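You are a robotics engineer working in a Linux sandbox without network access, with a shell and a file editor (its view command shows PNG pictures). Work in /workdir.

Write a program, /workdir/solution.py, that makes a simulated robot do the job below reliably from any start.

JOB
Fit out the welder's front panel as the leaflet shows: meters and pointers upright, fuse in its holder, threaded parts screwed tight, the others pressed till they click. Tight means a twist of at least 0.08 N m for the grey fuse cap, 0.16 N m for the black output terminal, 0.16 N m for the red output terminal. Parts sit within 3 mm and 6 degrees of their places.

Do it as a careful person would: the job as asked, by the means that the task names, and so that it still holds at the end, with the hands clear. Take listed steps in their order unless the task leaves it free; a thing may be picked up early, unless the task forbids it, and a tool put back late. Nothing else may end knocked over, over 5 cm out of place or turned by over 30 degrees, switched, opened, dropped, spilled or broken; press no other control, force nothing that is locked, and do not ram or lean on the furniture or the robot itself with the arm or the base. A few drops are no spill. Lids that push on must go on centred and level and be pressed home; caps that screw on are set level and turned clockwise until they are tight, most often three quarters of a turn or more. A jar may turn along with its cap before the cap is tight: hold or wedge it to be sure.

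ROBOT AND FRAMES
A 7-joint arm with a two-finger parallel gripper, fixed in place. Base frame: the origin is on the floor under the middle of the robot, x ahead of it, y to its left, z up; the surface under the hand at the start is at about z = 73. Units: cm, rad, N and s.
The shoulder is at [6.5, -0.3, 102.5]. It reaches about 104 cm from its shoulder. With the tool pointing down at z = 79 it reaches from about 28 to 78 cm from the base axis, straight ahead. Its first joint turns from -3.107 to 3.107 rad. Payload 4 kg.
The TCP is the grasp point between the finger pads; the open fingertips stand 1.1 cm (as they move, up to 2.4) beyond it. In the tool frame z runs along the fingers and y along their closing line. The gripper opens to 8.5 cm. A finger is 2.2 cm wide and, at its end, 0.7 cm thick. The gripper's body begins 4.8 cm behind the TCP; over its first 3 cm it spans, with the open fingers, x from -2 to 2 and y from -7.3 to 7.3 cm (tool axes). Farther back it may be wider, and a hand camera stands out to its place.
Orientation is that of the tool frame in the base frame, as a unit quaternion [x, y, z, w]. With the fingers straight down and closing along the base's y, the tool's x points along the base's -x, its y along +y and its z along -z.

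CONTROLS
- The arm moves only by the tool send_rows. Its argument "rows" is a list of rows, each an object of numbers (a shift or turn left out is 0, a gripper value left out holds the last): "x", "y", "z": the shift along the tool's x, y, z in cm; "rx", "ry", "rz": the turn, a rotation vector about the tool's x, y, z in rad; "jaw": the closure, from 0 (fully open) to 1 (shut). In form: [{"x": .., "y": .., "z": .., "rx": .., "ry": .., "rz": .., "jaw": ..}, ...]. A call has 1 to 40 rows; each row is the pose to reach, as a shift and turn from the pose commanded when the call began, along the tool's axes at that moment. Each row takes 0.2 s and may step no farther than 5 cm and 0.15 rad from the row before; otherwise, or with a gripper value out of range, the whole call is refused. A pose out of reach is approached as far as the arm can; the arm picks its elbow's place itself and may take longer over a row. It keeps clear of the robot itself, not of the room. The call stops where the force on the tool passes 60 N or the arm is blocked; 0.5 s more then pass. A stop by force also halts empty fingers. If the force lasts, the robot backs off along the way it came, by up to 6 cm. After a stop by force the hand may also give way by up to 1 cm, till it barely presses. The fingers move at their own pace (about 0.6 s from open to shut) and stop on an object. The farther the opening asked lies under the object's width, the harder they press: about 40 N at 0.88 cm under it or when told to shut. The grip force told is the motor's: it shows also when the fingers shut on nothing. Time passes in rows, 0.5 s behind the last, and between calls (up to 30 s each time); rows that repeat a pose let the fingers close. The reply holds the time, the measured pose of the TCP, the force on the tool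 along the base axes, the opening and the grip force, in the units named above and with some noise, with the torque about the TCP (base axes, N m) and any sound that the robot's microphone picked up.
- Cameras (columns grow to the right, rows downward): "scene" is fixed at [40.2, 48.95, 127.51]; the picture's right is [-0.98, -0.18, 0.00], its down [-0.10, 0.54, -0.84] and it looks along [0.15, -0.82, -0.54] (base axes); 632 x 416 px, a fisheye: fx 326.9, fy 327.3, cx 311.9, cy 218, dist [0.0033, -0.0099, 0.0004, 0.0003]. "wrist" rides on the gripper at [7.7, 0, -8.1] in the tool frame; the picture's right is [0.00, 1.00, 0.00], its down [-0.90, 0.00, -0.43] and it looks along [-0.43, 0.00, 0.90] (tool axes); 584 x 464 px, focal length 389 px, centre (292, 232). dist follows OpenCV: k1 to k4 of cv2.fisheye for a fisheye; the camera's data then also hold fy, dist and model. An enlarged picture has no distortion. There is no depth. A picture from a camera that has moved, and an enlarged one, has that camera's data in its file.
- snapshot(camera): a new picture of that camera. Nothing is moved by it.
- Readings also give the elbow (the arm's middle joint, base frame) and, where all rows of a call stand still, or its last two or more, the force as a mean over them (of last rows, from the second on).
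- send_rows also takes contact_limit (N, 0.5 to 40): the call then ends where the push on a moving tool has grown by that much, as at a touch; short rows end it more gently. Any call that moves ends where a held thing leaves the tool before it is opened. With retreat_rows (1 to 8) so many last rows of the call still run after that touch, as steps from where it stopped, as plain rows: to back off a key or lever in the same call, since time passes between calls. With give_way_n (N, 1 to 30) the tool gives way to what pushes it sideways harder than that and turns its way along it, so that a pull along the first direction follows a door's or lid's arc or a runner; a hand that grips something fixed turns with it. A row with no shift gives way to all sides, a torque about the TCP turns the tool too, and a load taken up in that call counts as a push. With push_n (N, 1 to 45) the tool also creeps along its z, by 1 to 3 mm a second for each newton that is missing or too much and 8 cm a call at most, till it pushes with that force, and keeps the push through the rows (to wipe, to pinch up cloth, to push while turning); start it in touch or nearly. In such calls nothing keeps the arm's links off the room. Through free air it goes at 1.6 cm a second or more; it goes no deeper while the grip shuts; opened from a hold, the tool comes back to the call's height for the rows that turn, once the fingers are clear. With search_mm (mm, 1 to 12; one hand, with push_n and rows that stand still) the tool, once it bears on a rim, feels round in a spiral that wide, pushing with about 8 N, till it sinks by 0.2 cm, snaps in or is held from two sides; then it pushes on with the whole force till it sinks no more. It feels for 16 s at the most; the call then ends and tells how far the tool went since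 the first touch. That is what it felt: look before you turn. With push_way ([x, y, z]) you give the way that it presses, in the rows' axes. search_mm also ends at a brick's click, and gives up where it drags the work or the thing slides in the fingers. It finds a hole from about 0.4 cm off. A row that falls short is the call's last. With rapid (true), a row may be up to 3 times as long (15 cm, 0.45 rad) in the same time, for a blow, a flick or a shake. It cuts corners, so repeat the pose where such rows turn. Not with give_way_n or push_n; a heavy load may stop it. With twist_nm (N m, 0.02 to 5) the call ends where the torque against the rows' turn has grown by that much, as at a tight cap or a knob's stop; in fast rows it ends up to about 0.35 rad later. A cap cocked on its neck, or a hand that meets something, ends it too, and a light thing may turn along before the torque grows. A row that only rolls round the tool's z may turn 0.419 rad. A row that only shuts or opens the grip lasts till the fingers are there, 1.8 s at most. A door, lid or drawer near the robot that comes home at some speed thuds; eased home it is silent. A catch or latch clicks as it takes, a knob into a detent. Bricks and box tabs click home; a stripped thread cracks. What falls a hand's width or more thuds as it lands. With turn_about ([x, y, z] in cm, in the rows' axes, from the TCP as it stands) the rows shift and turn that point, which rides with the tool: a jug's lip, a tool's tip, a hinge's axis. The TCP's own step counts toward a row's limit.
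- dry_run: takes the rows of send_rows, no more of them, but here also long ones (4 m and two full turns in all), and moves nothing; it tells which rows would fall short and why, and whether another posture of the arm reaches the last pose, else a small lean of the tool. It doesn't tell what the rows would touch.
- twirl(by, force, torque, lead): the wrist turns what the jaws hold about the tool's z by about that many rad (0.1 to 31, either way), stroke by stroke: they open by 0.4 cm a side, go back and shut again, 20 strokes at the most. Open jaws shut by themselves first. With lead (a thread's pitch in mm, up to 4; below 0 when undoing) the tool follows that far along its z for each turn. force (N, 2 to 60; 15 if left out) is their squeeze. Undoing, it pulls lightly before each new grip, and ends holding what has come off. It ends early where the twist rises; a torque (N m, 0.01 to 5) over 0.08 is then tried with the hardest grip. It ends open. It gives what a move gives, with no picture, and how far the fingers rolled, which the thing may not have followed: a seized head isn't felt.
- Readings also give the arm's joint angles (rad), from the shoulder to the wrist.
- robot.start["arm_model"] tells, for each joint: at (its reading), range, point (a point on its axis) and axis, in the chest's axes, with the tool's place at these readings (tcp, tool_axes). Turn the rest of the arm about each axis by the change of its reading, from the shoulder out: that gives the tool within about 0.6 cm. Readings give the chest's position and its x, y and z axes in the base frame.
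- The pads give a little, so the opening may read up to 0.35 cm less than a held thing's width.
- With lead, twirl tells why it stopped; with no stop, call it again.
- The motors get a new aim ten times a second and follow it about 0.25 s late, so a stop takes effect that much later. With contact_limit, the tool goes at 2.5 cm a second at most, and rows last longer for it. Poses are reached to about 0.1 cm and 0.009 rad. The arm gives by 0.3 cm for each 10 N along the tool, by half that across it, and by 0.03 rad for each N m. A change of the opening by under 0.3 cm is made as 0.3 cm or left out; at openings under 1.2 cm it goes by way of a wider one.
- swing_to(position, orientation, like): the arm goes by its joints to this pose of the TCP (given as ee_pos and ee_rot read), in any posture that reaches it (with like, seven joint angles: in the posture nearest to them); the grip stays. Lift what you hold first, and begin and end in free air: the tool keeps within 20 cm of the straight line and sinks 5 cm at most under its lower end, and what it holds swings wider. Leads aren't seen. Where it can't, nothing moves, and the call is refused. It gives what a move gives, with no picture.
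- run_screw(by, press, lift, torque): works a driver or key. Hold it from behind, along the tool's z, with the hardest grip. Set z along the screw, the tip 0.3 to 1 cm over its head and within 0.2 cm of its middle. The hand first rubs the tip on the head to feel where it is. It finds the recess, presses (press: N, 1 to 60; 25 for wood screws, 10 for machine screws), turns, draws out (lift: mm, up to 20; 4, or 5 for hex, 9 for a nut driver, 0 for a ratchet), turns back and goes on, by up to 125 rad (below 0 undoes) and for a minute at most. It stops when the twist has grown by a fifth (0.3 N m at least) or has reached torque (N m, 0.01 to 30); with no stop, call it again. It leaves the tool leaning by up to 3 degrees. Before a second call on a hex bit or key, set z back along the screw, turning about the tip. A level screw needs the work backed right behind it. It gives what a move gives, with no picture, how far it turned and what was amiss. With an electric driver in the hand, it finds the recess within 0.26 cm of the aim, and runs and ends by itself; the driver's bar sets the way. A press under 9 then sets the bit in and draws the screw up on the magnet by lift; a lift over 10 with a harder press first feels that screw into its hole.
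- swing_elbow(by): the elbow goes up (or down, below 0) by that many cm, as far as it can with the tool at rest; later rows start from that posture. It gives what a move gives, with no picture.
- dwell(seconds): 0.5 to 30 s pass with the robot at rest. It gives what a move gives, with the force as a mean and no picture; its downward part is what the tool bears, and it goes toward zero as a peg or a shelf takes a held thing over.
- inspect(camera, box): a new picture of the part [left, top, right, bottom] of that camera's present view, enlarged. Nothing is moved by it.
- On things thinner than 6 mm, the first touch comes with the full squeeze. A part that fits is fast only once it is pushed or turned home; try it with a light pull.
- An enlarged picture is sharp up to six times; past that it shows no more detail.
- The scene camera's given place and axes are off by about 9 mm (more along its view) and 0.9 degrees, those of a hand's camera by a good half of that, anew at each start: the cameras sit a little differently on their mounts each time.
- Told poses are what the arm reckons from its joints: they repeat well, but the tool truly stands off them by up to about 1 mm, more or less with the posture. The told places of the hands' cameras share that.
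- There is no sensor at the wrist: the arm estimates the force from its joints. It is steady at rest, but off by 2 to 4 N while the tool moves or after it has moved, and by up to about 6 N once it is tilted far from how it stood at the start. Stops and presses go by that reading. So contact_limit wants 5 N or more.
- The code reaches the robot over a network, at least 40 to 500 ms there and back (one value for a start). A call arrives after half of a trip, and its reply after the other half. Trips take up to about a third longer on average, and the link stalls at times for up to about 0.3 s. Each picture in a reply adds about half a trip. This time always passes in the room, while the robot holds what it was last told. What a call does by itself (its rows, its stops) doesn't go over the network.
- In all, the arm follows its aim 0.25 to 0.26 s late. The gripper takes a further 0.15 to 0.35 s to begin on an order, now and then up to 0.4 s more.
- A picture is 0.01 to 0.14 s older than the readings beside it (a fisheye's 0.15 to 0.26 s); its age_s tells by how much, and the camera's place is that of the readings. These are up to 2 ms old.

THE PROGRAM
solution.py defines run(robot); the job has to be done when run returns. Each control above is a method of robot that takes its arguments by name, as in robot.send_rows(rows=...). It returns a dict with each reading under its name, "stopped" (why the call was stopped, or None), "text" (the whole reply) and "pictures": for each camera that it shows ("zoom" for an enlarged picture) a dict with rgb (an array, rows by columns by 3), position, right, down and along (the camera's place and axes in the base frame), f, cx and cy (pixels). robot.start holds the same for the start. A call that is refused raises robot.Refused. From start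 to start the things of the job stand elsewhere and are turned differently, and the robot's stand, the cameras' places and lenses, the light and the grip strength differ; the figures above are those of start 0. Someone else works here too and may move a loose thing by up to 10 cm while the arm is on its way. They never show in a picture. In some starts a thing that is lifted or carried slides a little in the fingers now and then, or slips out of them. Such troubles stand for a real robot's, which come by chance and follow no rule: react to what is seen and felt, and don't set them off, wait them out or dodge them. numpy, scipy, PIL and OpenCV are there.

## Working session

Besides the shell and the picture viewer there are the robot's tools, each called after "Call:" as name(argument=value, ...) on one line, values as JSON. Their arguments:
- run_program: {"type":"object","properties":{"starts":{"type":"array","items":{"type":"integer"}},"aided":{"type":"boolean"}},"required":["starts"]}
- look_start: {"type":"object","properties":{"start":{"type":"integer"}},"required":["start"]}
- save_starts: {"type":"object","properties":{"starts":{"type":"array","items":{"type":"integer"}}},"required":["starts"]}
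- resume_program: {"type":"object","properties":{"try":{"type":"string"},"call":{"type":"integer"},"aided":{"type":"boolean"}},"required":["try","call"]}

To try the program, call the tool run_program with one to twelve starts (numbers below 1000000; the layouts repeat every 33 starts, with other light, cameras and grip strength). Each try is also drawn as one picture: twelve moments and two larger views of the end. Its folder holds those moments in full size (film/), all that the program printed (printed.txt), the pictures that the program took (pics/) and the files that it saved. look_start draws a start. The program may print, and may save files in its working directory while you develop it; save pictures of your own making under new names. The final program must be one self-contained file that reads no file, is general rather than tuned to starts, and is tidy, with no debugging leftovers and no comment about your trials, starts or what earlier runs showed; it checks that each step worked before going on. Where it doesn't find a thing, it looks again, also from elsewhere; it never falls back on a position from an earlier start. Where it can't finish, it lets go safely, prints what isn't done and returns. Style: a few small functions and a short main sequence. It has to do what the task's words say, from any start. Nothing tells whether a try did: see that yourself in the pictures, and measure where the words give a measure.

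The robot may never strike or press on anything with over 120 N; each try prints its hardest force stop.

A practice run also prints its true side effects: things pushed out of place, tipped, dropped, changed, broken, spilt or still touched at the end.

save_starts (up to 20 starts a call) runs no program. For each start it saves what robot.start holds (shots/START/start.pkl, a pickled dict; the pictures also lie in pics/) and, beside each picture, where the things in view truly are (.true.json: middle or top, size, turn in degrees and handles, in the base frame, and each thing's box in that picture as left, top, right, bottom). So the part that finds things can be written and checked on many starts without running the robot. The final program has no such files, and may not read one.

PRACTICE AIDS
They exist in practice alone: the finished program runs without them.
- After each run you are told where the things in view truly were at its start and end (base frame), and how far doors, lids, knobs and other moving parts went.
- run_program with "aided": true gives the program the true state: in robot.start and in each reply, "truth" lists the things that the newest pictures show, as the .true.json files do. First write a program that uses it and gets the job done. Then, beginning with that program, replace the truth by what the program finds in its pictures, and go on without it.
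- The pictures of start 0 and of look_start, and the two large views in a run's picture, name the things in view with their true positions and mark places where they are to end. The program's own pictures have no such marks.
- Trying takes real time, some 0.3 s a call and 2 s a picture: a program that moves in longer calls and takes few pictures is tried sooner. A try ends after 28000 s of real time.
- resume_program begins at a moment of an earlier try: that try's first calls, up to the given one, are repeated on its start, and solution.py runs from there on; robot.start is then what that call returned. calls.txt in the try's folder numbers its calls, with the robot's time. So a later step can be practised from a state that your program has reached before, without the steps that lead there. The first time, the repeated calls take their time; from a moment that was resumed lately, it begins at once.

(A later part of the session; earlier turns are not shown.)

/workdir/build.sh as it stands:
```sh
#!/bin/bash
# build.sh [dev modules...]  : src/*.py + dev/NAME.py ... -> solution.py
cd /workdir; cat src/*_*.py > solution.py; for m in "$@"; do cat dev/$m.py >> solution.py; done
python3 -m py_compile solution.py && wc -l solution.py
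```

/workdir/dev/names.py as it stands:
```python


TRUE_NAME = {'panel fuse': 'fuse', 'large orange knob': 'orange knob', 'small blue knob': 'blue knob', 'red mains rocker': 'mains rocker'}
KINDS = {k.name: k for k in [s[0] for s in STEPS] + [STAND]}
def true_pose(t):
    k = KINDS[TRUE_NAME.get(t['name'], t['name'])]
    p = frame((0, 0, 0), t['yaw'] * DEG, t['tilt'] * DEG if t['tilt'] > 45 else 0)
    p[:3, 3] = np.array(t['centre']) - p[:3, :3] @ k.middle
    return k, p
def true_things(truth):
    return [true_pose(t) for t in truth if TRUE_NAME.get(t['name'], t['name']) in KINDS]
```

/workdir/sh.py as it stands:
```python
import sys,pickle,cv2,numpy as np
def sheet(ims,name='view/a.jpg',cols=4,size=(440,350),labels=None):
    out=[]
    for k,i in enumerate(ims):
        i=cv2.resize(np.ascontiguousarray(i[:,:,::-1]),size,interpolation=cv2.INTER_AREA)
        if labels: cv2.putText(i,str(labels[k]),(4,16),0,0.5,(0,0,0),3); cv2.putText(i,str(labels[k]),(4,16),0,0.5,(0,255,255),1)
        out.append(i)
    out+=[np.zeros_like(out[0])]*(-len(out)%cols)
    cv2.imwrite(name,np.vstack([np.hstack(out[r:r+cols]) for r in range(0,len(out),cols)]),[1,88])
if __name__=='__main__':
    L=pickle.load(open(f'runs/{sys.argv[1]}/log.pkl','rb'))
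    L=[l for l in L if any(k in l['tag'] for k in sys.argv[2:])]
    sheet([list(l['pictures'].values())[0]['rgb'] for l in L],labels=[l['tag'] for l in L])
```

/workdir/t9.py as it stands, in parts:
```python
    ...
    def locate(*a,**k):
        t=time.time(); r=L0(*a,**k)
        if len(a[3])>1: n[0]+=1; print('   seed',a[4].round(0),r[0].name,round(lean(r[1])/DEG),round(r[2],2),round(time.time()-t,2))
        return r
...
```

```bash
cd /workdir && cat src/i_work.py src/j_main.py dev/log.py
```

```text
# ---------------------------------------------------------------- handling

SQUEEZE = 0.35      # how far under a part's width the jaws are set to carry it


class Setback(Exception):
    """A step did not work and has to be begun again."""


def check_hold(arm):
    """Makes sure that the part is still between the fingers."""
    if arm.reply["stopped"]:
        arm.note(arm.robot.dwell(seconds=0.5))
    if arm.reply["gripper_force"] < 4 or arm.gap < 0.5 * arm.width:
        part, arm.part = arm.part, None
        part.pose, part.last, part.in_place = None, arm.pose[:3], False
        raise Setback("it slipped out of the fingers")


def go(arm, *goals, **options):
    arrived = arm.move(*goals, **options)
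    if arm.part:
        check_hold(arm)
    return arrived


def travel(arm, bench, goal):
    """Takes the hand, open or with its part, to the goal by a clear way."""
    points = hand_points(round(arm.gap, 1) if arm.part else WIDEST)
    if arm.part:
        points = np.vstack([points, apply(arm.hold, arm.part.kind.corners)])
    else:
        arm.raise_elbow()
    way = choose_way(bench.relief(arm.part), arm.pose, goal, points)
    if way is None or not go(arm, *way, gap=None if arm.part else WIDEST):
        raise Setback("the hand did not get through")


def lift(arm):
    """Raises the held part to the height at which it is carried."""
    arm.part.in_place = False
    low = apply(arm.tool @ arm.hold, arm.part.kind.corners)[:, 2].min()
    go(arm, raised(arm.pose, max(BENCH_Z + CARRY_RISE - low, 0.1)), step=2.5)


def let_go(arm, spare):
    """Opens the jaws a little and draws them back along the fingers."""
    if spare:
        arm.set_gap(arm.gap + spare)
    if arm.part:
        arm.part.pose, arm.part = arm.tool @ arm.hold, None
    arm.move(hover(arm.pose))


def search(arm, bench, part):
    """Looks over the bench and the panel, first round the place where the part was last known."""
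    home = fitting_targets(part, bench.panel)[0]
    near = [part.last + offset for offset in ([0, 0, 0], [0, 15, 0], [0, -15, 0])] if part.lost else []
    for distance, turn in ((32, 0), (44, 1.2), (28, -1.2)):
        for target in near + survey_targets(bench.panel) + [home[:3, 3]]:
            try:
                travel(arm, bench, lookout(target, distance, turn))
            except Setback:
                continue
            view = arm.look()
            bench.update(view)
            if part.lost and bench.shows_in_place(view, part, home):
                part.pose, part.in_place = frame(0.3 * UP) @ home, True
            if part.lost:
                bench.discover(view, bench.panel[2, 3], [part])
            if part.pose is not None:
                return
        part.last = home[:3, 3] if part.last is None else part.last
    raise LookupError(f"the {part.kind.name} is nowhere to be seen")


def aim_at(arm, bench, part):
    """Brings the hand over the part, till a fresh look confirms the grip."""
    looked = False
    for _ in range(7):
        if part.pose is None:
            search(arm, bench, part)
            looked = False
        grip = choose_grip(bench.relief(part), bench.panel, part, arm.pose)
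        if grip is None:
            part.pose, part.last = None, part.centre
            raise Setback("there is no room for the fingers")
        part.pose = grip.taken
        if looked and np.linalg.norm((hover(grip.pose) - arm.pose) * [1, 1, 1, 4, 20]) < 2.5:
            return grip
        travel(arm, bench, hover(grip.pose))
        bench.update(arm.look())
        looked = True
    raise Setback("it does not stay in view")


def pinch(arm, width):
    """Closes the jaws gently on something of about this width; tells whether they hold it."""
    for gap in np.arange(width - SQUEEZE, 0.55 * width, -SQUEEZE):
        arm.set_gap(gap)
        if arm.reply["gripper_force"] > 12:
            return True
    return False


def take(arm, bench, part):
    """Closes the fingers on the part."""
    grip = aim_at(arm, bench, part)
    arm.move(hover(grip.pose), backed_off(grip.pose, 5), gap=grip.gap)
    arm.move(grip.pose, contact_limit=7)
    bench.follow(arm.look(), part)
    if part.pose is None or np.abs(apply(part.pose - grip.taken, [[0, 0, 0], 2 * part.kind.middle])).max() > 0.6:
        raise Setback("it is no longer where it was")
    part.failed.append(grip.pose)
    if np.linalg.norm(arm.pose[:3] - grip.pose[:3]) > 0.4:
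        raise Setback("the fingers met something")
    if not pinch(arm, grip.width) or (grip.end_tilt is None and abs(arm.gap - grip.width) > 0.6):
        part.pose, part.last, part.in_place = None, part.centre, False
        raise Setback("the jaws did not close on it")
    part.failed.pop()
    arm.part, arm.width, arm.end_tilt = part, arm.gap, grip.end_tilt
    arm.hold = inverse(arm.tool) @ part.pose
    arm.hold[1, 3] -= apply(arm.hold, part.kind.hold * UP)[1]


def set_down(arm, bench):
    """Sets the held part down on a free spot, upright if the grip allows it."""
    part = arm.part
    lift(arm)
    for looked in (False, True):
        if looked:
            arm.hold = see_held(arm.look(), bench.odds, part.kind, arm.hold)
        tilt, upright = arm.end_tilt or 0.0, np.arctan2(arm.hold[0, 2], -arm.hold[2, 2])
        if abs(arm.hold[1, 2]) < 0.3 and abs(upright - tilt) < 0.8:
            tilt = np.clip(upright, *TILT_RANGE)
        pose = choose_rest(bench.relief(part), bench.spots(part), part.kind, arm.hold, arm.width, tilt, arm.pose)
        if pose is None:
            raise Setback("there is no free spot for it")
        travel(arm, bench, raised(pose, 4))
    go(arm, raised(pose, 1.2))
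    go(arm, raised(pose, -0.3), step=0.3, contact_limit=5)
    let_go(arm, 1.6)


# ---------------------------------------------------------------- fitting

def line_up(arm, bench):
    """Holds the part over its place, allowing for how it sits in the fingers; returns the tool's pose when it is home."""
    part = arm.part
    lift(arm)
    for looked in (False, True):
        if looked:
            arm.hold = see_held(arm.look(), bench.odds, part.kind, arm.hold)
        target = choose_fitting(bench.relief(part), bench.panel, part, arm.hold, arm.width, arm.pose)[1]
        if target is None or abs(holding(arm.hold, target)[4]) > 6 * DEG:
            raise Setback("it sits badly in the fingers")
        home = holding(arm.hold, target)
        travel(arm, bench, raised(home, CARRY_RISE - PANEL_RISE - part.kind.seat))
    return home


def is_fast(arm):
    """Tries the held part with a light pull."""
    start = arm.pose
    go(arm, raised(start, 0.4), step=0.06, contact_limit=6)
    return arm.pose[2] - start[2] < 0.2


def insert(arm, bench):
    """Brings the held part into its place: home, or onto the start of its thread."""
    kind, clicks = arm.part.kind, arm.part.kind.push > 20
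    for search_mm in (3, 5, 5):
        home = line_up(arm, bench)
        go(arm, raised(home, kind.entry - kind.seat + 0.3), contact_limit=7)
        if clicks:
            arm.set_gap(0)
        clicked = arm.press(kind.push, search_mm)
        check_hold(arm)
        sunk = arm.pose[2] - home[2] < (0.9 if kind.tight else 0.4)
        if sunk and (not clicks or clicked or is_fast(arm)):
            return
        if clicks:
            arm.set_gap(arm.width - SQUEEZE)
    raise Setback("it does not go in")


def screw_tight(arm, kind):
    """Turns the part that stands on its thread till it is tight."""
    axis = apply(arm.tool @ arm.hold, kind.hold * UP)
    arm.set_gap(arm.width + 0.8)
    arm.move(tool_pose(axis + (tip_length(arm.width) - PAD_DEPTH) * UP, arm.pose[3]))
    for _ in range(3):
        text = arm.note(arm.robot.twirl(by=22, force=20, torque=2 * kind.tight, lead=2))["text"]
        if "twist at the wrist rose" in text:
            return
    raise Setback("it does not get tight")


def fit(arm, bench, part):
    """Fits one part; one that lies badly goes by way of a free spot on the bench."""
    take(arm, bench, part)
    if arm.end_tilt is not None:
        set_down(arm, bench)
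        return
    if not (part.in_place and is_fast(arm)):
        insert(arm, bench)
    target = min(fitting_targets(part, bench.panel), key=lambda t: np.linalg.norm(t - arm.tool @ arm.hold))
    arm.part, part.pose, part.in_place = None, target, True
    if part.kind.tight:
        screw_tight(arm, part.kind)
    let_go(arm, 0 if part.kind.tight else 0.8)
    view = arm.look()
    bench.update(view)
    if not bench.shows_in_place(view, part, target):
        part.pose, part.last, part.in_place = None, part.centre, False
        raise Setback("it does not show in its place")
    part.fitted = True


def recover(arm, bench):
    """Gets the hand empty and clear, in its natural posture."""
    if arm.part:
        try:
            set_down(arm, bench)
        except Setback:
            if arm.part:
                arm.move(raised(arm.pose, BENCH_Z - arm.pose[2]), contact_limit=5)
    if arm.part or hand_at(arm.pose, arm.gap)[:, 2].min() < BENCH_Z + CARRY_RISE:
        let_go(arm, 1.0 if arm.reply["gripper_force"] > 4 else 0)
    if abs(arm.reply["joint angles"][4]) > 2.2:
        arm.move(raised(arm.pose, 20))
        arm.swing(lookout(bench.panel[:3, 3], 42))


# ---------------------------------------------------------------- the job

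def around(way, r, z=BENCH_Z):
    return np.r_[SHOULDER[:2] + r * np.array([np.cos(way), np.sin(way)]), z]


def lookout(target, distance, turn=0.0):
    """A pose within reach from which the camera looks down on the target, or out to it."""
    way = bearing(target)
    target = around(way, np.clip(radius(target), 42, 92))
    poses = [viewpoint(target, distance + extra, way + turn * (extra == 0), CAMERA_LEAN + extra * 0.06) for extra in range(9)]
    return next(filter(in_reach, poses), poses[-1])


def survey_targets(panel):
    """Points whose surroundings cover the bench round the panel."""
    spread = ((-0.75, 48), (-0.5, 76), (0.0, 70), (0.5, 76), (0.75, 48), (0.0, 44))
    return [around(bearing(panel[:3, 3]) + turn, r) for turn, r in spread]


def first_sight(arm):
    """Looks out from above till the panel shows."""
    arm.move(np.r_[arm.pose[:2], 110, arm.pose[3:]], gap=WIDEST)
    ways = [np.clip(bearing(arm.pose), -0.5, 0.5), 0.0, 0.7, -0.7, 1.4, -1.4]
    arm.swing(lookout(around(ways[0], 54), 46))
    for r, way in product((54, 68, 42), ways):
        arm.move(lookout(around(way, r), 46))
        found = find_panel(arm.look(), way + np.arange(-170, -10, 2) * DEG)
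        if found:
            return found[0]
    raise LookupError("the panel is nowhere to be seen")


def survey(arm):
    """Finds the panel, corrects the camera on it and takes stock of the bench."""
    panel = first_sight(arm)
    way, middle = bearing(panel[:3, 3]), apply(panel, [0, -1, 0])
    close = [viewpoint(middle, distance, way + turn * DEG, tilt * DEG)
             for turn, tilt, distance in ((-100, 0, 34), (0, 0, 30), (0, 25.5, 28), (100, 15, 32))]
    views = []
    for pose in [lookout(target, 43) for target in survey_targets(panel)] + close:
        arm.move(pose)
        arm.robot.dwell(seconds=0.5)
        views.append(arm.look())
    yaws = heading(panel[:3, 0]) + np.array([-2, 0, 2]) * DEG
    sightings = [(view, *found) for view in views for found in [find_panel(view, yaws)] if found]
    arm.camera_error, panel = calibrate(sightings)
    return Bench(panel, [View(view.picture, arm.camera_error) for view in views])


def work_on(arm, bench, part):
    """Tries till the part is fitted; tells whether it is."""
    for _ in range(12):
        try:
            fit(arm, bench, part)
        except (Setback, arm.robot.Refused) as setback:
            print(f"{part.kind.name}: {setback}")
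            recover(arm, bench)
        if part.fitted:
            return True
    return False


def run(robot):
    arm, done = Arm(robot), 0
    try:
        bench = survey(arm)
        while done < len(STEPS) and work_on(arm, bench, bench.parts[done]):
            done += 1
    except (LookupError, robot.Refused) as trouble:
        print(trouble)
    if done < len(STEPS):
        print("Not fitted:", ", ".join(kind.name for kind, _, _ in STEPS[done:]))


import pickle, time, traceback, sys
class Logged:
    def __init__(s, robot):
        s.robot, s.start, s.Refused, s.calls = robot, robot.start, robot.Refused, []
        s.calls.append(('start', {}, {k: v for k, v in robot.start.items() if k != 'pictures'}, ''))
    def __getattr__(s, name):
        def call(**kw):
            f = sys._getframe(1); where = []; part = ''
            while f and f.f_code.co_name != 'run':
                where.append(f.f_code.co_name)
                if f.f_code.co_name == 'work_on': part = f.f_locals['part'].kind.name
                f = f.f_back
            tag = part + '|' + '<'.join(w for w in where if w not in ('follow', 'move', 'go', 'fit', 'work_on'))
            try:
                r = getattr(s.robot, name)(**kw)
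            except s.Refused as e:
                s.calls.append((name, kw, {'refused': str(e)}, tag)); raise
            for p in (r.get('pictures') or {}).values(): p['call'] = len(s.calls)
            s.calls.append((name, kw, {k: v for k, v in r.items() if k != 'pictures'}, tag))
            return r
        return call
NOTE = []
def _noting(name, what):
    f = globals()[name]
    def g(*a, **k):
        r = f(*a, **k); NOTE.append((name, len(ROBOT.calls) - 1, what(r, *a))); return r
    globals()[name] = g
_noting('calibrate', lambda r, s: (r, len(s)))
_noting('find_easel', lambda r, *a: r)
_noting('see_held', lambda r, v, odds, kind, hold: (kind.name, hold, r))
_noting('choose_grip', lambda r, relief, panel, part, *a: (part.kind.name, part.pose, r and vars(r)))
_update0 = Bench.update
def _upd(self, view, *a):
    r = _update0(self, view, *a); NOTE.append(('update', view.picture['call'], [(t.kind.name, t.pose, t.fitted, t.quality) for t in self.things])); return r
Bench.update = _upd
_print = print
def print(*a): _print(f'[{len(ROBOT.calls) - 1}]', *a)
_run = run
def run(robot):
    global ROBOT
    ROBOT = Logged(robot); t = time.time(); c = time.process_time()
    try:
        _run(ROBOT)
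    except Exception:
        print(traceback.format_exc())
    pickle.dump((ROBOT.calls, NOTE), open('calls.pkl', 'wb'))
    print('real', round(time.time() - t), 'cpu', round(time.process_time() - c))
```

```bash
cd /workdir && export OMP_NUM_THREADS=1 && sed -i 's/a\[4\].round(0)/r[1][:3,3].round(0)/' t9.py && cat dl.py tr.py t6.py && python t9.py 013_start3 | tail -60
```

```text
import pickle,time,json,glob,sys,os
from sh import sheet
exec(''.join(open(f).read() for f in sorted(glob.glob('src/*_*.py'))+['dev/names.py']))
def load(run):
    calls,note=pickle.load(open(f'runs/{run}/calls.pkl','rb')); return calls,note
def shots(run,calls):
    "call index -> picture file"
    fs=sorted([x for x in glob.glob(f'runs/{run}/pics/*.png') if not os.path.basename(x).startswith('000_')],key=lambda f:int(os.path.basename(f).split('_')[0]))
    ns=[n for n,c in enumerate(calls) if c[0] in('snapshot','inspect')]
    return dict(zip(ns,fs[-len(ns):]))
def pic(f):
    p=json.load(open(f[:-4]+'.json')); p['rgb']=cv2.imread(f)[:,:,::-1].copy(); return p
def tool_of(r):
    T=frame(r['ee_pos']); T[:3,:3]=Rotation.from_quat(r['ee_rot']).as_matrix(); return T
def view_of(run,calls,S,k,err):
    p=pic(S[k]); j=k
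    while 'ee_pos' not in calls[j][2]: j-=1
    r=calls[j][2]; t=json.load(open(f'runs/{run}/pics/000_wrist.json')); C=frame(t['position']); C[:3,:3]=Rotation.from_matrix(np.column_stack([t['right'],t['down'],t['along']])).as_matrix()
    return View({**p,'tool':tool_of(r),'mount':inverse(tool_of(calls[0][2]))@C,'gap':r['finger_gap'],'call':k},err)
def recal(run):
    "calls, note, shots, camera error, panel (recomputed, cached)"
    calls,note=load(run); S=shots(run,calls); f=f'runs/{run}/cal.pkl'
    if not os.path.exists(f):
        panel=note[0][1] if run<'012' else [m[2] for m in note if m[0]=='calibrate'][0][0][1]
        V=[view_of(run,calls,S,k,np.zeros(7)) for k in list(S)[1:] if run<'012' or 'survey' in calls[k][3]]
        sg=[(v,*f) for v in V for f in [find_panel(v,heading(panel[:3,0])+np.array([-2,0,2])*DEG)] if f]
        pickle.dump(calibrate(sg),open(f,'wb'))
    return (calls,note,S,*pickle.load(open(f,'rb')))
"trace: tr.py run first last"
from dl import *
WID=int(os.environ.get('W',34)); run=sys.argv[1]; calls,note=load(run); a=int(sys.argv[2]); b=int(sys.argv[3])
for i,c in enumerate(calls):
    if not a<=i<=b: continue
    n,kw,r,tag=c; part=tag.split('|')[0]
    tr=[t for t in r.get('truth',[]) if TRUE_NAME.get(t['name'],t['name'])==part]
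    if 'ee_pos' in r and tr and len(tr)>1: tr.sort(key=lambda t:np.linalg.norm(np.array(t['centre'])-r['ee_pos']))
    tr=f"T{tr[0]['centre']} {tr[0]['yaw']:.0f} {tr[0]['tilt']}" if tr else ''
    s=''
    if 'ee_pos' in r:
        R=Rotation.from_quat(r['ee_rot']).as_matrix(); yaw=wrap(heading(R[:,1])+np.pi/2)/DEG; tilt=np.arctan2(R[2,0],-R[2,2])/DEG
        ex=[l.replace('the tool went since the first touch','went').replace('stopped in row','stop')[:WID] for l in r['text'].split('\n') if any(k in l for k in('heard','stopped','touch','rolled','short'))]
        s=f"t{r['time_s']:.0f} {np.round(r['ee_pos'],2).tolist()} y{yaw:.0f} t{tilt:.0f} g{r['finger_gap']:.2f} Fz{r['wrist_force'][2]:.0f} {' '.join(ex)}"
        if len(sys.argv)>4: s+=' q'+str(np.round(r['joint angles'],1).tolist())
    if n!='snapshot': print(i,tag.split('|')[1].split('<')[0] if not tag.split('|')[1].startswith('travel') else tag.split('|')[1].split('<')[1],s.replace(', ',' '),tr.replace(', ',' '),r.get('refused',''))
    for m in note:
        if m[1]==i and m[0]=='choose_grip' and m[2][2]: g=m[2][2]; print('   grip',g['pose'][:3].round(2),(g['pose'][3:]/DEG).round(),round(g['width'],2),g['end_tilt'] and round(g['end_tilt']/DEG))
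from dl import *
run=sys.argv[1]
calls,note,S,err,panel=recal(run)
ks=[k for k in S if any(w in calls[k][3] for w in sys.argv[2].split(','))]
ks=ks[int(sys.argv[3]):int(sys.argv[4])]
sheet([pic(S[k])['rgb'] for k in ks],labels=[f'{k} {calls[k][3][:40]}' for k in ks],cols=4,size=(480,381))
view 7
   seed [ 30. -38.  73.] red output terminal 0 0.81 0.18
   seed [ 24. -30.  73.] blue knob 0 0.79 0.21
   seed [ 29. -49.  73.] round voltmeter 0 0.84 0.26
   seed [ 38. -45.  73.] red output terminal 0 0.56 0.19
   seed [ 39. -45.  73.] orange knob 0 0.86 0.25
   seed [ 41. -56.  74.] green pilot light 96 0.43 0.2
   seed [ 19. -34.  73.] grey fuse cap 0 0.75 0.18
   seed [ 30. -23.  73.] remote receptacle 0 0.15 0.28
view 10
   seed [ 46. -67.  73.] square ammeter 0 0.2 0.34
   seed [ 55. -58.  73.] round voltmeter 0 0.15 0.39
view 13
   seed [66. -8. 73.] red pilot light 0 0.48 0.45
   seed [ 73. -14.  73.] mains rocker 0 0.74 0.42
   seed [ 76. -23.  73.] square ammeter 0 0.7 0.44
   seed [ 69. -31.  73.] fuse 0 0.52 0.17
view 16
   seed [75. -5. 74.] yellow pilot light 96 0.74 0.22
   seed [ 63. -14.  73.] remote receptacle 0 0.64 0.17
   seed [ 99. -22.  73.] green pilot light 0 0.04 0.17
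   seed [ 74. -15.  73.] green pilot light 0 0.15 0.16
   seed [ 70. -18.  73.] green pilot light 0 0.02 0.16
view 19
   seed [53. -7. 73.] fuse stand 0 0.87 0.31
   seed [ 36. -12.  73.] black output terminal 0 0.63 0.19
   seed [ 69. -18.  73.] green pilot light 0 0.03 0.19
   seed [47. -7. 73.] green pilot light 0 0.05 0.17
view 22
   seed [ 30. -23.  73.] blue knob 0 0.81 0.21
   seed [ 40. -56.  73.] round voltmeter 0 0.14 0.29
   seed [ 68. -19.  73.] green pilot light 0 0.01 0.19
   seed [ 71. -15.  74.] green pilot light 96 0.15 0.25
view 25
view 28
   seed [ 63. -27.  73.] green pilot light 0 -0.01 0.21
view 31
   seed [ 70. -16.  74.] green pilot light 96 0.03 0.24
   seed [ 61. -25.  74.] fuse 90 0.0 0.21
view 34
   seed [ 42. -52.  74.] fuse 90 0.24 0.28
   seed [ 64. -26.  73.] green pilot light 0 -0.0 0.19
time 16.523581504821777 [32]
easel [0.  0.4] 0.6
fuse: d=[-0.01  0.1   0.  ] axis=0 spin=0.0 q=0.57
square ammeter: d=[ 0.05 -0.04  0.  ] axis=0 spin=0.8 q=0.68
round voltmeter: d=[0.04 0.1  0.  ] axis=0 spin=0.0 q=0.81
green pilot light: d=[-0.03  0.18  0.01] axis=0 spin=0.0 q=0.39
yellow pilot light: d=[-0.08  0.    0.01] axis=3 spin=0.0 q=0.66
red pilot light: d=[-0.04 -0.03  0.01] axis=1 spin=0.0 q=0.53
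orange knob: d=[-0.03 -0.01 -0.02] axis=0 spin=0.5 q=0.81
blue knob: d=[ 0.01  0.02 -0.02] axis=0 spin=-2.3 q=0.87
blue knob: d=[-0.06 -0.02 -0.02] axis=0 spin=2.2 q=0.87
mains rocker: d=[0.16 0.11 0.  ] axis=0 spin=-1.3 q=0.69
remote receptacle: d=[0.03 0.06 0.  ] axis=0 spin=0.0 q=0.48
grey fuse cap: d=[ 0.08 -0.05  0.  ] axis=0 spin=0.0 q=0.75
black output terminal: d=[ 0.01 -0.02  0.  ] axis=0 spin=0.0 q=0.52
red output terminal: d=[ 0.02 -0.    0.  ] axis=0 spin=0.0 q=0.78
fuse stand: d=[-0.05  0.08  0.  ] axis=0 spin=0.0 q=0.81
```

```bash
cd /workdir && ./build.sh log
```

```text
1385 solution.py
```

Call:
run_program(starts=[3,7], aided=true)

```text
start 3: the program ran to its end; ended at 832 s after 348 calls; force stops 0; side effects: none; picture: runs/014_start3/film.png
truly, at the start (base frame, cm): panel fuse middle [68.7, -31.1, 74.9], turned 2.0 degrees; square ammeter middle [75.8, -23.1, 74.5], turned 36.0 degrees; round voltmeter middle [28.5, -48.9, 74.5], turned 67.0 degrees; green pilot light middle [39.2, -56.3, 74.1], turned -176.0 degrees; yellow pilot light middle [75.3, -6.6, 74.1], turned -57.0 degrees; red pilot light middle [66.6, -7.0, 74.1], turned -113.0 degrees; large orange knob middle [39.2, -44.7, 74.0], turned -36.0 degrees; small blue knob middle [29.9, -22.6, 74.0], turned -23.0 degrees; small blue knob middle [23.6, -29.7, 74.0], turned -160.0 degrees; red mains rocker middle [72.5, -14.2, 74.5], turned 76.0 degrees; remote receptacle middle [63.3, -14.0, 74.3], turned -27.0 degrees; grey fuse cap middle [19.0, -33.7, 74.3], turned 95.0 degrees; black output terminal middle [35.8, -12.2, 74.6], turned -178.0 degrees; red output terminal middle [29.7, -38.0, 74.6], turned 67.0 degrees
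truly, at the end (base frame, cm): square ammeter middle [57.8, -33.7, 76.7], turned -135.0 degrees; round voltmeter middle [51.3, -40.2, 76.7], turned -135.0 degrees; green pilot light middle [28.1, -45.4, 74.1], turned -149.0 degrees; yellow pilot light middle [75.3, -6.6, 74.1], turned -57.0 degrees; red pilot light middle [66.6, -7.0, 74.1], turned -113.0 degrees; large orange knob middle [39.2, -44.7, 74.0], turned -36.0 degrees; small blue knob middle [23.6, -29.7, 74.0], turned -160.0 degrees; red mains rocker middle [72.5, -14.2, 74.5], turned 76.0 degrees; remote receptacle middle [63.3, -14.0, 74.3], turned -27.0 degrees; grey fuse cap middle [43.6, -25.9, 78.3], turned 99.0 degrees; red output terminal middle [36.7, -26.1, 77.0], turned 65.0 degrees; panel leaflet middle [64.6, -59.1, 86.3], turned -134.0 degrees
[149] round voltmeter: it slipped out of the fingers
[156] round voltmeter: it is no longer where it was
[165] round voltmeter: it is no longer where it was
[224] green pilot light: it slipped out of the fingers
[242] green pilot light: there is no room for the fingers
[316] green pilot light: there is no room for the fingers
[348] Not fitted: green pilot light, yellow pilot light, red pilot light, remote receptacle, mains rocker, blue knob, orange knob, blue knob
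[348] real 435 cpu 80

start 7: the program ran to its end; ended at 858 s after 348 calls; force stops 0; side effects: none; picture: runs/014_start7/film.png
truly, at the start (base frame, cm): panel fuse middle [51.9, 19.2, 73.5], turned 50.0 degrees; square ammeter middle [61.9, 19.3, 74.5], turned -99.0 degrees; round voltmeter middle [50.2, -25.7, 74.5], turned -7.0 degrees; green pilot light middle [41.2, -19.6, 74.1], turned 97.0 degrees; yellow pilot light middle [70.8, 25.6, 74.1], turned -169.0 degrees; red pilot light middle [43.7, 29.2, 74.1], turned -164.0 degrees; large orange knob middle [35.7, -2.2, 74.0], turned 175.0 degrees; small blue knob middle [46.0, -19.7, 74.0], turned -77.0 degrees; small blue knob middle [36.4, -12.5, 74.0], turned 137.0 degrees; red mains rocker middle [73.3, 32.2, 74.5], turned 98.0 degrees; remote receptacle middle [37.1, 17.3, 74.3], turned -52.0 degrees; grey fuse cap middle [46.8, -13.5, 74.3], turned -135.0 degrees; black output terminal middle [80.1, 33.6, 74.6], turned -51.0 degrees; red output terminal middle [61.9, -16.1, 74.6], turned -51.0 degrees; panel leaflet middle [85.4, -2.7, 86.3], turned -91.0 degrees
truly, at the end (base frame, cm): square ammeter middle [64.7, 7.1, 76.7], turned -90.0 degrees; round voltmeter middle [64.7, -2.1, 76.7], turned -89.0 degrees; green pilot light middle [52.9, -24.9, 74.1], turned 71.0 degrees; yellow pilot light middle [70.8, 25.6, 74.1], turned -169.0 degrees; red pilot light middle [43.7, 29.2, 74.1], turned -164.0 degrees; large orange knob middle [35.7, -2.2, 74.0], turned 175.0 degrees; small blue knob middle [46.0, -19.7, 74.0], turned -77.0 degrees; small blue knob middle [36.4, -12.5, 74.0], turned 137.0 degrees; red mains rocker middle [73.3, 32.2, 74.5], turned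 98.0 degrees; remote receptacle middle [37.1, 17.3, 74.3], turned -52.0 degrees; grey fuse cap middle [49.1, 2.5, 78.3], turned -135.0 degrees; black output terminal middle [44.4, 7.5, 77.0], turned 8.0 degrees; red output terminal middle [44.4, -2.5, 77.0], turned -83.0 degrees; panel leaflet middle [85.4, -2.7, 86.3], turned -91.0 degrees
[124] red output terminal: it is no longer where it was
[197] green pilot light: there is no room for the fingers
[329] green pilot light: there is no free spot for it
[348] Not fitted: green pilot light, yellow pilot light, red pilot light, remote receptacle, mains rocker, blue knob, orange knob, blue knob
[348] real 441 cpu 93
```

```bash
cd /workdir && export OMP_NUM_THREADS=1 && python tr.py 014_start3 196 348 | cut -c1-170
```

```text
196 set_gap t618 [51.35 -40.11 81.37] y-45 t-1 g5.20 Fz-3  T[51.3 -40.1 78.8] -135 1 
197 press t630 [51.34 -40.11 79.33] y-45 t0 g5.20 Fz-2 went: [-0.05 0.05 -0.12] heard: snap stop 2: it sank and bears again o T[51.3 -40.2 76.7] -135 0 
198 check_hold t632 [51.34 -40.11 79.33] y-45 t0 g5.20 Fz-2  T[51.3 -40.2 76.7] -135 0 
199 set_gap t633 [51.34 -40.11 79.33] y-45 t0 g6.07 Fz-2  T[51.3 -40.2 76.7] -135 0 
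200 let_go t634 [51.31 -40.14 87.24] y-45 t0 g6.05 Fz-2  T[51.3 -40.2 76.7] -135 0 
   grip [ 37.61 -56.33  75.76] [-176.  -36.] 2.2 60
202 aim_at t640 [32.97 -56.64 82.15] y-176 t-36 g8.51 Fz-3  T[39.2 -56.3 74.1] -176 96 
   grip [ 37.55 -56.33  75.76] [-176.  -36.] 2.2 60
204 take t643 [34.62 -56.54 79.81] y-176 t-36 g3.75 Fz-2  T[39.2 -56.3 74.1] -176 96 
205 take t646 [37.57 -56.29 75.71] y-176 t-36 g3.75 Fz-3  T[39.2 -56.3 74.1] -176 96 
207 set_gap t647 [37.5 -56.33 75.72] y-176 t-36 g2.21 Fz-2  T[39.2 -56.2 74.1] 169 97 
208 lift t648 [37.57 -56.28 82.85] y-176 t-36 g2.21 Fz-6  T[39.2 -56.2 81.2] 169 97 
209 set_down t657 [33.83 -55.46 79.96] y-2 t60 g2.16 Fz-4  T[35.6 -55.5 78.5] 180 1 
211 set_down t658 [31.31 -52.84 79.94] y-3 t59 g2.16 Fz-5  T[33.1 -52.9 78.4] 179 1 
212 set_down t659 [31.32 -52.92 77.19] y-3 t60 g2.16 Fz-4  T[33.1 -53.0 75.7] 179 1 
213 set_down t661 [31.3 -52.87 75.85] y-3 t60 g2.16 Fz-1  T[33.1 -53.0 74.4] 179 1 
214 set_gap t662 [31.33 -52.87 75.64] y-3 t60 g3.75 Fz-4  T[33.1 -53.0 74.4] 179 0 
215 let_go t664 [24.4 -52.5 79.66] y-3 t60 g3.75 Fz-5  T[33.1 -53.0 74.4] 179 0 
   grip [ 33.12 -52.93  76.59] [-2.  0.] 2.21 None
216 raise_elbow t668 [24.39 -52.52 79.65] y-3 t60 g3.75 Fz-4  T[33.1 -53.0 74.4] 179 0 
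217 aim_at t671 [33.13 -53.0 84.62] y-2 t0 g8.49 Fz-2  T[33.1 -53.0 74.4] 179 0 
   grip [ 33.1  -52.99  76.86] [-15.   0.] 2.2 None
219 take t673 [33.1 -52.97 81.81] y-15 t-0 g3.80 Fz-2  T[33.1 -53.0 74.4] 179 0 
220 take t676 [33.04 -52.91 76.86] y-15 t-0 g3.80 Fz-2  T[33.1 -53.0 74.4] 179 0 
222 set_gap t678 [33.08 -52.93 76.81] y-15 t-0 g2.00 Fz-2  T[33.1 -52.9 74.4] 179 0 
223 lift t679 [33.12 -52.9 83.99] y-15 t-0 g1.89 Fz-0 stop 3: the held thing left the to T[32.6 -49.8 74.5] -158 134 
224 check_hold t680 [33.12 -52.9 84.0] y-15 t-0 g1.89 Fz-0  T[32.8 -51.0 74.1] -169 96 
225 raise_elbow t682 [33.12 -52.91 84.01] y-15 t-0 g1.89 Fz-1  T[32.8 -51.0 74.1] -169 96 
226 search t684 [31.47 -49.71 94.43] y-63 t26 g8.51 Fz-2  T[32.8 -51.0 74.1] -169 96 
   grip [ 32.64 -50.18  75.57] [-80.   0.] 2.2 0.0
228 raise_elbow t687 [31.56 -49.82 94.37] y-63 t26 g8.51 Fz-2  T[32.8 -51.0 74.1] -169 96 
229 aim_at t688 [32.57 -50.25 83.55] y-80 t0 g8.51 Fz-2  T[32.8 -51.0 74.1] -169 96 
   grip [ 32.7  -50.21  75.57] [-80.   0.] 2.2 0.0
231 take t692 [32.69 -50.27 80.55] y-80 t0 g3.75 Fz-2  T[32.8 -51.0 74.1] -169 96 
232 take t694 [32.63 -50.16 75.5] y-80 t0 g3.75 Fz-2  T[32.8 -51.0 74.1] -169 96 
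234 set_gap t696 [32.64 -50.18 75.54] y-80 t0 g2.16 Fz-2  T[32.8 -51.0 74.1] -169 96 
235 lift t697 [32.69 -50.18 82.77] y-80 t0 g2.16 Fz-2  T[32.8 -51.0 81.3] -169 96 
236 set_down t699 [30.26 -47.26 79.57] y-63 t0 g2.16 Fz-3  T[30.6 -48.0 78.1] -152 96 
238 set_down t700 [30.24 -44.69 79.59] y-61 t0 g2.16 Fz-3  T[30.6 -45.4 78.2] -150 96 
239 set_down t701 [30.23 -44.75 76.71] y-62 t-0 g2.16 Fz-4  T[30.6 -45.5 75.3] -151 96 
240 set_down t702 [30.26 -44.81 75.54] y-61 t0 g2.16 Fz-0  T[30.6 -45.5 74.1] -150 96 
241 set_gap t704 [30.26 -44.79 75.3] y-61 t0 g3.75 Fz-4  T[30.4 -45.7 74.1] -150 96 
242 let_go t704 [30.19 -44.79 83.26] y-61 t0 g3.75 Fz-2  T[30.4 -45.7 74.1] -150 96 
243 search t708 [29.01 -42.36 94.36] y-62 t25 g8.51 Fz-2  T[30.4 -45.7 74.1] -150 96 
   grip [ 30.   -44.98  75.57] [-62.   0.] 2.2 0.0
245 aim_at t710 [29.98 -45.03 83.59] y-62 t-0 g8.51 Fz-1  T[30.4 -45.7 74.1] -150 96 
   grip [ 30.08 -45.02  75.57] [-64.   0.] 2.2 0.0
247 take t713 [30.13 -45.04 80.5] y-64 t0 g3.75 Fz-2  T[30.4 -45.7 74.1] -150 96 
248 take t715 [30.05 -45.04 75.58] y-64 t0 g3.75 Fz-1  T[30.4 -45.7 74.1] -150 96 
250 set_gap t717 [30.05 -45.02 75.58] y-64 t-0 g2.16 Fz-1  T[30.4 -45.7 74.1] -150 96 
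251 lift t718 [30.13 -45.06 82.88] y-64 t-0 g2.16 Fz-3  T[30.4 -45.7 81.5] -150 96 
252 set_down t719 [27.73 -44.79 79.55] y-64 t-0 g2.16 Fz-1  T[28.1 -45.5 78.1] -150 96 
254 set_down t720 [27.74 -44.82 79.6] y-64 t-0 g2.16 Fz-2  T[28.1 -45.5 78.2] -151 96 
255 set_down t721 [27.89 -44.88 76.85] y-64 t0 g2.16 Fz-2  T[28.2 -45.6 75.4] -151 96 
256 set_down t723 [27.74 -44.87 75.55] y-64 t0 g2.16 Fz0 stop 6: the force on the tool chan T[28.1 -45.6 74.1] -151 96 
257 check_hold t724 [27.77 -44.79 75.56] y-64 t0 g2.16 Fz-1  T[28.1 -45.5 74.1] -151 96 
258 set_gap t726 [27.77 -44.79 75.56] y-64 t0 g3.75 Fz-1  T[28.0 -45.5 74.1] -150 96 
259 let_go t727 [27.76 -44.79 83.58] y-64 t0 g3.75 Fz-1  T[28.0 -45.5 74.1] -150 96 
   grip [ 27.73 -44.73  75.53] [-64.   0.] 2.2 0.0
260 aim_at t728 [27.73 -44.81 83.5] y-64 t0 g8.51 Fz-1  T[28.0 -45.5 74.1] -150 96 
   grip [ 27.64 -44.84  75.57] [-64.   0.] 2.2 0.0
262 take t730 [27.64 -44.9 80.58] y-64 t-0 g3.75 Fz-2  T[28.0 -45.5 74.1] -150 96 
263 take t733 [27.71 -44.87 75.5] y-64 t-0 g3.75 Fz-1  T[28.0 -45.5 74.1] -150 96 
265 set_gap t734 [27.72 -44.86 75.52] y-64 t-0 g2.12 Fz-2  T[28.0 -45.5 74.1] -151 96 
266 lift t736 [27.73 -44.83 82.73] y-64 t-0 g2.12 Fz-2  T[28.0 -45.5 81.3] -151 96 
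267 set_down t736 [27.75 -44.74 79.51] y-64 t-0 g2.12 Fz-3  T[28.0 -45.4 78.1] -151 96 
269 set_down t738 [27.75 -44.86 79.51] y-64 t-0 g2.12 Fz-2  T[28.1 -45.5 78.1] -151 96 
270 set_down t739 [27.85 -44.92 76.78] y-64 t0 g2.12 Fz-2  T[28.1 -45.6 75.4] -150 96 
271 set_down t741 [27.84 -44.89 75.48] y-64 t0 g2.12 Fz2  T[28.1 -45.5 74.1] -150 96 
272 set_gap t742 [27.84 -44.89 75.49] y-64 t0 g3.75 Fz-2  T[28.1 -45.5 74.1] -150 96 
273 let_go t743 [27.86 -44.82 83.41] y-64 t0 g3.75 Fz-3  T[28.1 -45.5 74.1] -150 96 
   grip [ 27.79 -44.78  75.5 ] [-64.   0.] 2.2 0.0
274 aim_at t745 [27.77 -44.73 83.37] y-64 t-0 g8.51 Fz-2  T[28.1 -45.5 74.1] -150 96 
   grip [ 27.77 -44.86  75.57] [-62.   0.] 2.2 0.0
276 take t748 [27.73 -44.82 80.49] y-62 t0 g3.75 Fz-2  T[28.1 -45.5 74.1] -150 96 
277 take t750 [27.73 -44.85 75.53] y-62 t0 g3.75 Fz-3  T[28.1 -45.5 74.1] -150 96 
279 set_gap t751 [27.75 -44.92 75.52] y-62 t0 g2.16 Fz-4  T[28.1 -45.6 74.1] -151 96 
280 lift t752 [27.77 -44.94 82.73] y-62 t0 g2.16 Fz-2  T[28.1 -45.6 81.3] -151 96 
281 set_down t753 [27.8 -44.74 79.47] y-64 t0 g2.16 Fz-1  T[28.1 -45.4 78.1] -153 96 
283 set_down t755 [27.76 -44.9 79.58] y-64 t0 g2.16 Fz-0  T[28.1 -45.6 78.2] -153 96 
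284 set_down t756 [27.83 -44.78 76.72] y-64 t0 g2.16 Fz-2  T[28.1 -45.5 75.3] -153 96 
285 set_down t757 [27.85 -44.83 75.46] y-64 t0 g2.16 Fz2  T[28.2 -45.5 74.1] -153 96 
286 set_gap t759 [27.84 -44.82 75.46] y-64 t0 g3.75 Fz-3  T[28.1 -45.5 74.1] -153 96 
287 let_go t760 [27.87 -44.79 83.4] y-64 t0 g3.75 Fz-2  T[28.1 -45.5 74.1] -153 96 
   grip [ 27.8  -44.73  75.48] [-66.   0.] 2.2 0.0
288 aim_at t761 [27.82 -44.76 83.45] y-66 t0 g8.49 Fz-3  T[28.1 -45.5 74.1] -153 96 
   grip [ 27.83 -44.79  75.57] [-66.   0.] 2.2 0.0
290 take t764 [27.74 -44.85 80.54] y-66 t0 g3.84 Fz-3  T[28.1 -45.5 74.1] -153 96 
291 take t766 [27.79 -44.73 75.42] y-66 t0 g3.84 Fz-3  T[28.1 -45.5 74.1] -153 96 
293 set_gap t768 [27.81 -44.75 75.54] y-66 t0 g2.16 Fz-3  T[28.1 -45.5 74.1] -153 96 
294 lift t769 [27.87 -44.77 82.69] y-66 t0 g2.16 Fz-2  T[28.2 -45.5 81.3] -153 96 
295 set_down t770 [27.76 -44.79 79.56] y-64 t0 g2.16 Fz-2  T[28.1 -45.5 78.1] -151 96 
297 set_down t771 [27.7 -44.72 79.48] y-64 t0 g2.16 Fz-2  T[28.0 -45.4 78.1] -151 96 
298 set_down t772 [27.79 -44.77 76.8] y-64 t0 g2.16 Fz-2  T[28.1 -45.5 75.4] -151 96 
299 set_down t774 [27.71 -44.75 75.55] y-64 t0 g2.16 Fz-0 stop 6: the force on the tool chan T[28.0 -45.5 74.1] -151 96 
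300 check_hold t775 [27.72 -44.76 75.55] y-64 t0 g2.16 Fz-0  T[28.1 -45.5 74.1] -151 96 
301 set_gap t776 [27.72 -44.76 75.55] y-64 t0 g3.75 Fz-1  T[28.0 -45.5 74.1] -151 96 
302 let_go t777 [27.76 -44.77 83.6] y-64 t0 g3.75 Fz-1  T[28.0 -45.5 74.1] -151 96 
   grip [ 27.72 -44.77  75.57] [-64.   0.] 2.2 0.0
303 aim_at t779 [27.76 -44.78 83.49] y-64 t-0 g8.51 Fz-1  T[28.0 -45.5 74.1] -151 96 
   grip [ 27.64 -44.85  75.57] [-64.   0.] 2.2 0.0
305 take t781 [27.63 -44.85 80.57] y-64 t-0 g3.75 Fz-3  T[28.0 -45.5 74.1] -151 96 
306 take t784 [27.64 -44.75 75.56] y-64 t-0 g3.75 Fz-0  T[28.0 -45.5 74.1] -151 96 
308 set_gap t785 [27.65 -44.9 75.56] y-64 t0 g2.16 Fz-1  T[28.0 -45.6 74.1] -152 96 
309 lift t786 [27.64 -44.89 82.81] y-64 t0 g2.16 Fz-4  T[28.0 -45.6 81.4] -152 96 
310 set_down t787 [27.84 -44.83 79.5] y-64 t-0 g2.16 Fz-2  T[28.2 -45.6 78.1] -151 96 
312 set_down t789 [27.84 -44.85 79.67] y-64 t0 g2.16 Fz-3  T[28.2 -45.6 78.2] -151 96 
313 set_down t790 [27.87 -44.92 76.94] y-64 t0 g2.16 Fz-3  T[28.2 -45.6 75.5] -151 96 
314 set_down t791 [27.79 -44.83 75.51] y-64 t-0 g2.16 Fz1  T[28.1 -45.6 74.1] -151 96 
315 set_gap t792 [27.8 -44.82 75.42] y-64 t-0 g3.73 Fz-1  T[28.1 -45.6 74.1] -151 96 
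316 let_go t794 [27.78 -44.81 83.4] y-64 t0 g3.73 Fz-1  T[28.1 -45.6 74.1] -151 96 
317 search t796 [26.52 -42.22 94.31] y-64 t26 g8.51 Fz-3  T[28.1 -45.6 74.1] -151 96 
   grip [ 27.77 -44.95  75.57] [-66.   0.] 2.2 0.0
319 aim_at t799 [27.7 -45.0 83.51] y-66 t-0 g8.51 Fz-2  T[28.1 -45.6 74.1] -151 96 
   grip [ 27.74 -44.92  75.57] [-66.   0.] 2.2 0.0
321 take t801 [27.77 -44.93 80.58] y-66 t-0 g3.75 Fz-4  T[28.1 -45.6 74.1] -151 96 
322 take t803 [27.73 -44.92 75.57] y-66 t-0 g3.75 Fz-2  T[28.1 -45.6 74.1] -151 96 
324 set_gap t805 [27.73 -44.92 75.54] y-66 t-0 g2.12 Fz-3  T[28.0 -45.6 74.1] -152 96 
325 lift t806 [27.76 -44.95 82.78] y-66 t-0 g2.12 Fz-3  T[28.1 -45.6 81.4] -152 96 
326 set_down t807 [27.74 -44.83 79.57] y-64 t0 g2.12 Fz-2  T[28.1 -45.5 78.1] -150 96 
328 set_down t808 [27.74 -44.79 79.63] y-64 t0 g2.12 Fz-1  T[28.1 -45.5 78.2] -150 96 
329 set_down t809 [27.75 -44.87 76.78] y-64 t0 g2.12 Fz-2  T[28.1 -45.5 75.4] -150 96 
330 set_down t811 [27.77 -44.87 75.51] y-64 t0 g2.12 Fz-1 stop 5: the force on the tool chan T[28.1 -45.5 74.1] -150 96 
331 check_hold t812 [27.77 -44.87 75.51] y-64 t0 g2.12 Fz-2  T[28.1 -45.5 74.1] -150 96 
332 set_gap t813 [27.77 -44.87 75.51] y-64 t0 g3.75 Fz-2  T[28.1 -45.5 74.1] -149 96 
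333 let_go t814 [27.82 -44.79 83.54] y-64 t0 g3.75 Fz-2  T[28.1 -45.5 74.1] -149 96 
   grip [ 27.73 -44.79  75.48] [-62.   0.] 2.2 0.0
334 aim_at t816 [27.76 -44.77 83.42] y-62 t-0 g8.51 Fz-1  T[28.1 -45.5 74.1] -149 96 
   grip [ 27.79 -44.89  75.57] [-64.   0.] 2.2 0.0
336 take t819 [27.8 -44.94 80.57] y-64 t0 g3.80 Fz-2  T[28.1 -45.5 74.1] -149 96 
337 take t821 [27.79 -44.85 75.52] y-64 t-0 g3.80 Fz-2  T[28.1 -45.5 74.1] -149 96 
339 set_gap t823 [27.79 -44.85 75.55] y-64 t0 g2.16 Fz-2  T[28.1 -45.5 74.1] -149 96 
340 lift t824 [27.72 -44.84 82.75] y-64 t0 g2.16 Fz-2  T[28.0 -45.5 81.3] -149 96 
341 set_down t825 [27.69 -44.83 79.57] y-64 t0 g2.16 Fz-2  T[28.0 -45.5 78.1] -149 96 
343 set_down t826 [27.7 -44.78 79.55] y-64 t0 g2.16 Fz-2  T[28.0 -45.4 78.1] -149 96 
344 set_down t827 [27.77 -44.79 76.76] y-64 t-0 g2.16 Fz-2  T[28.1 -45.5 75.3] -149 96 
345 set_down t829 [27.83 -44.86 75.53] y-64 t-0 g2.16 Fz-1 stop 6: the force on the tool chan T[28.1 -45.5 74.1] -150 96 
346 check_hold t830 [27.82 -44.87 75.53] y-64 t-0 g2.16 Fz-1  T[28.1 -45.5 74.1] -150 96 
347 set_gap t831 [27.81 -44.77 75.54] y-64 t-0 g3.75 Fz-2  T[28.1 -45.4 74.1] -149 96 
348 let_go t832 [27.79 -44.75 83.54] y-64 t0 g3.75 Fz-3  T[28.1 -45.4 74.1] -149 96 
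```

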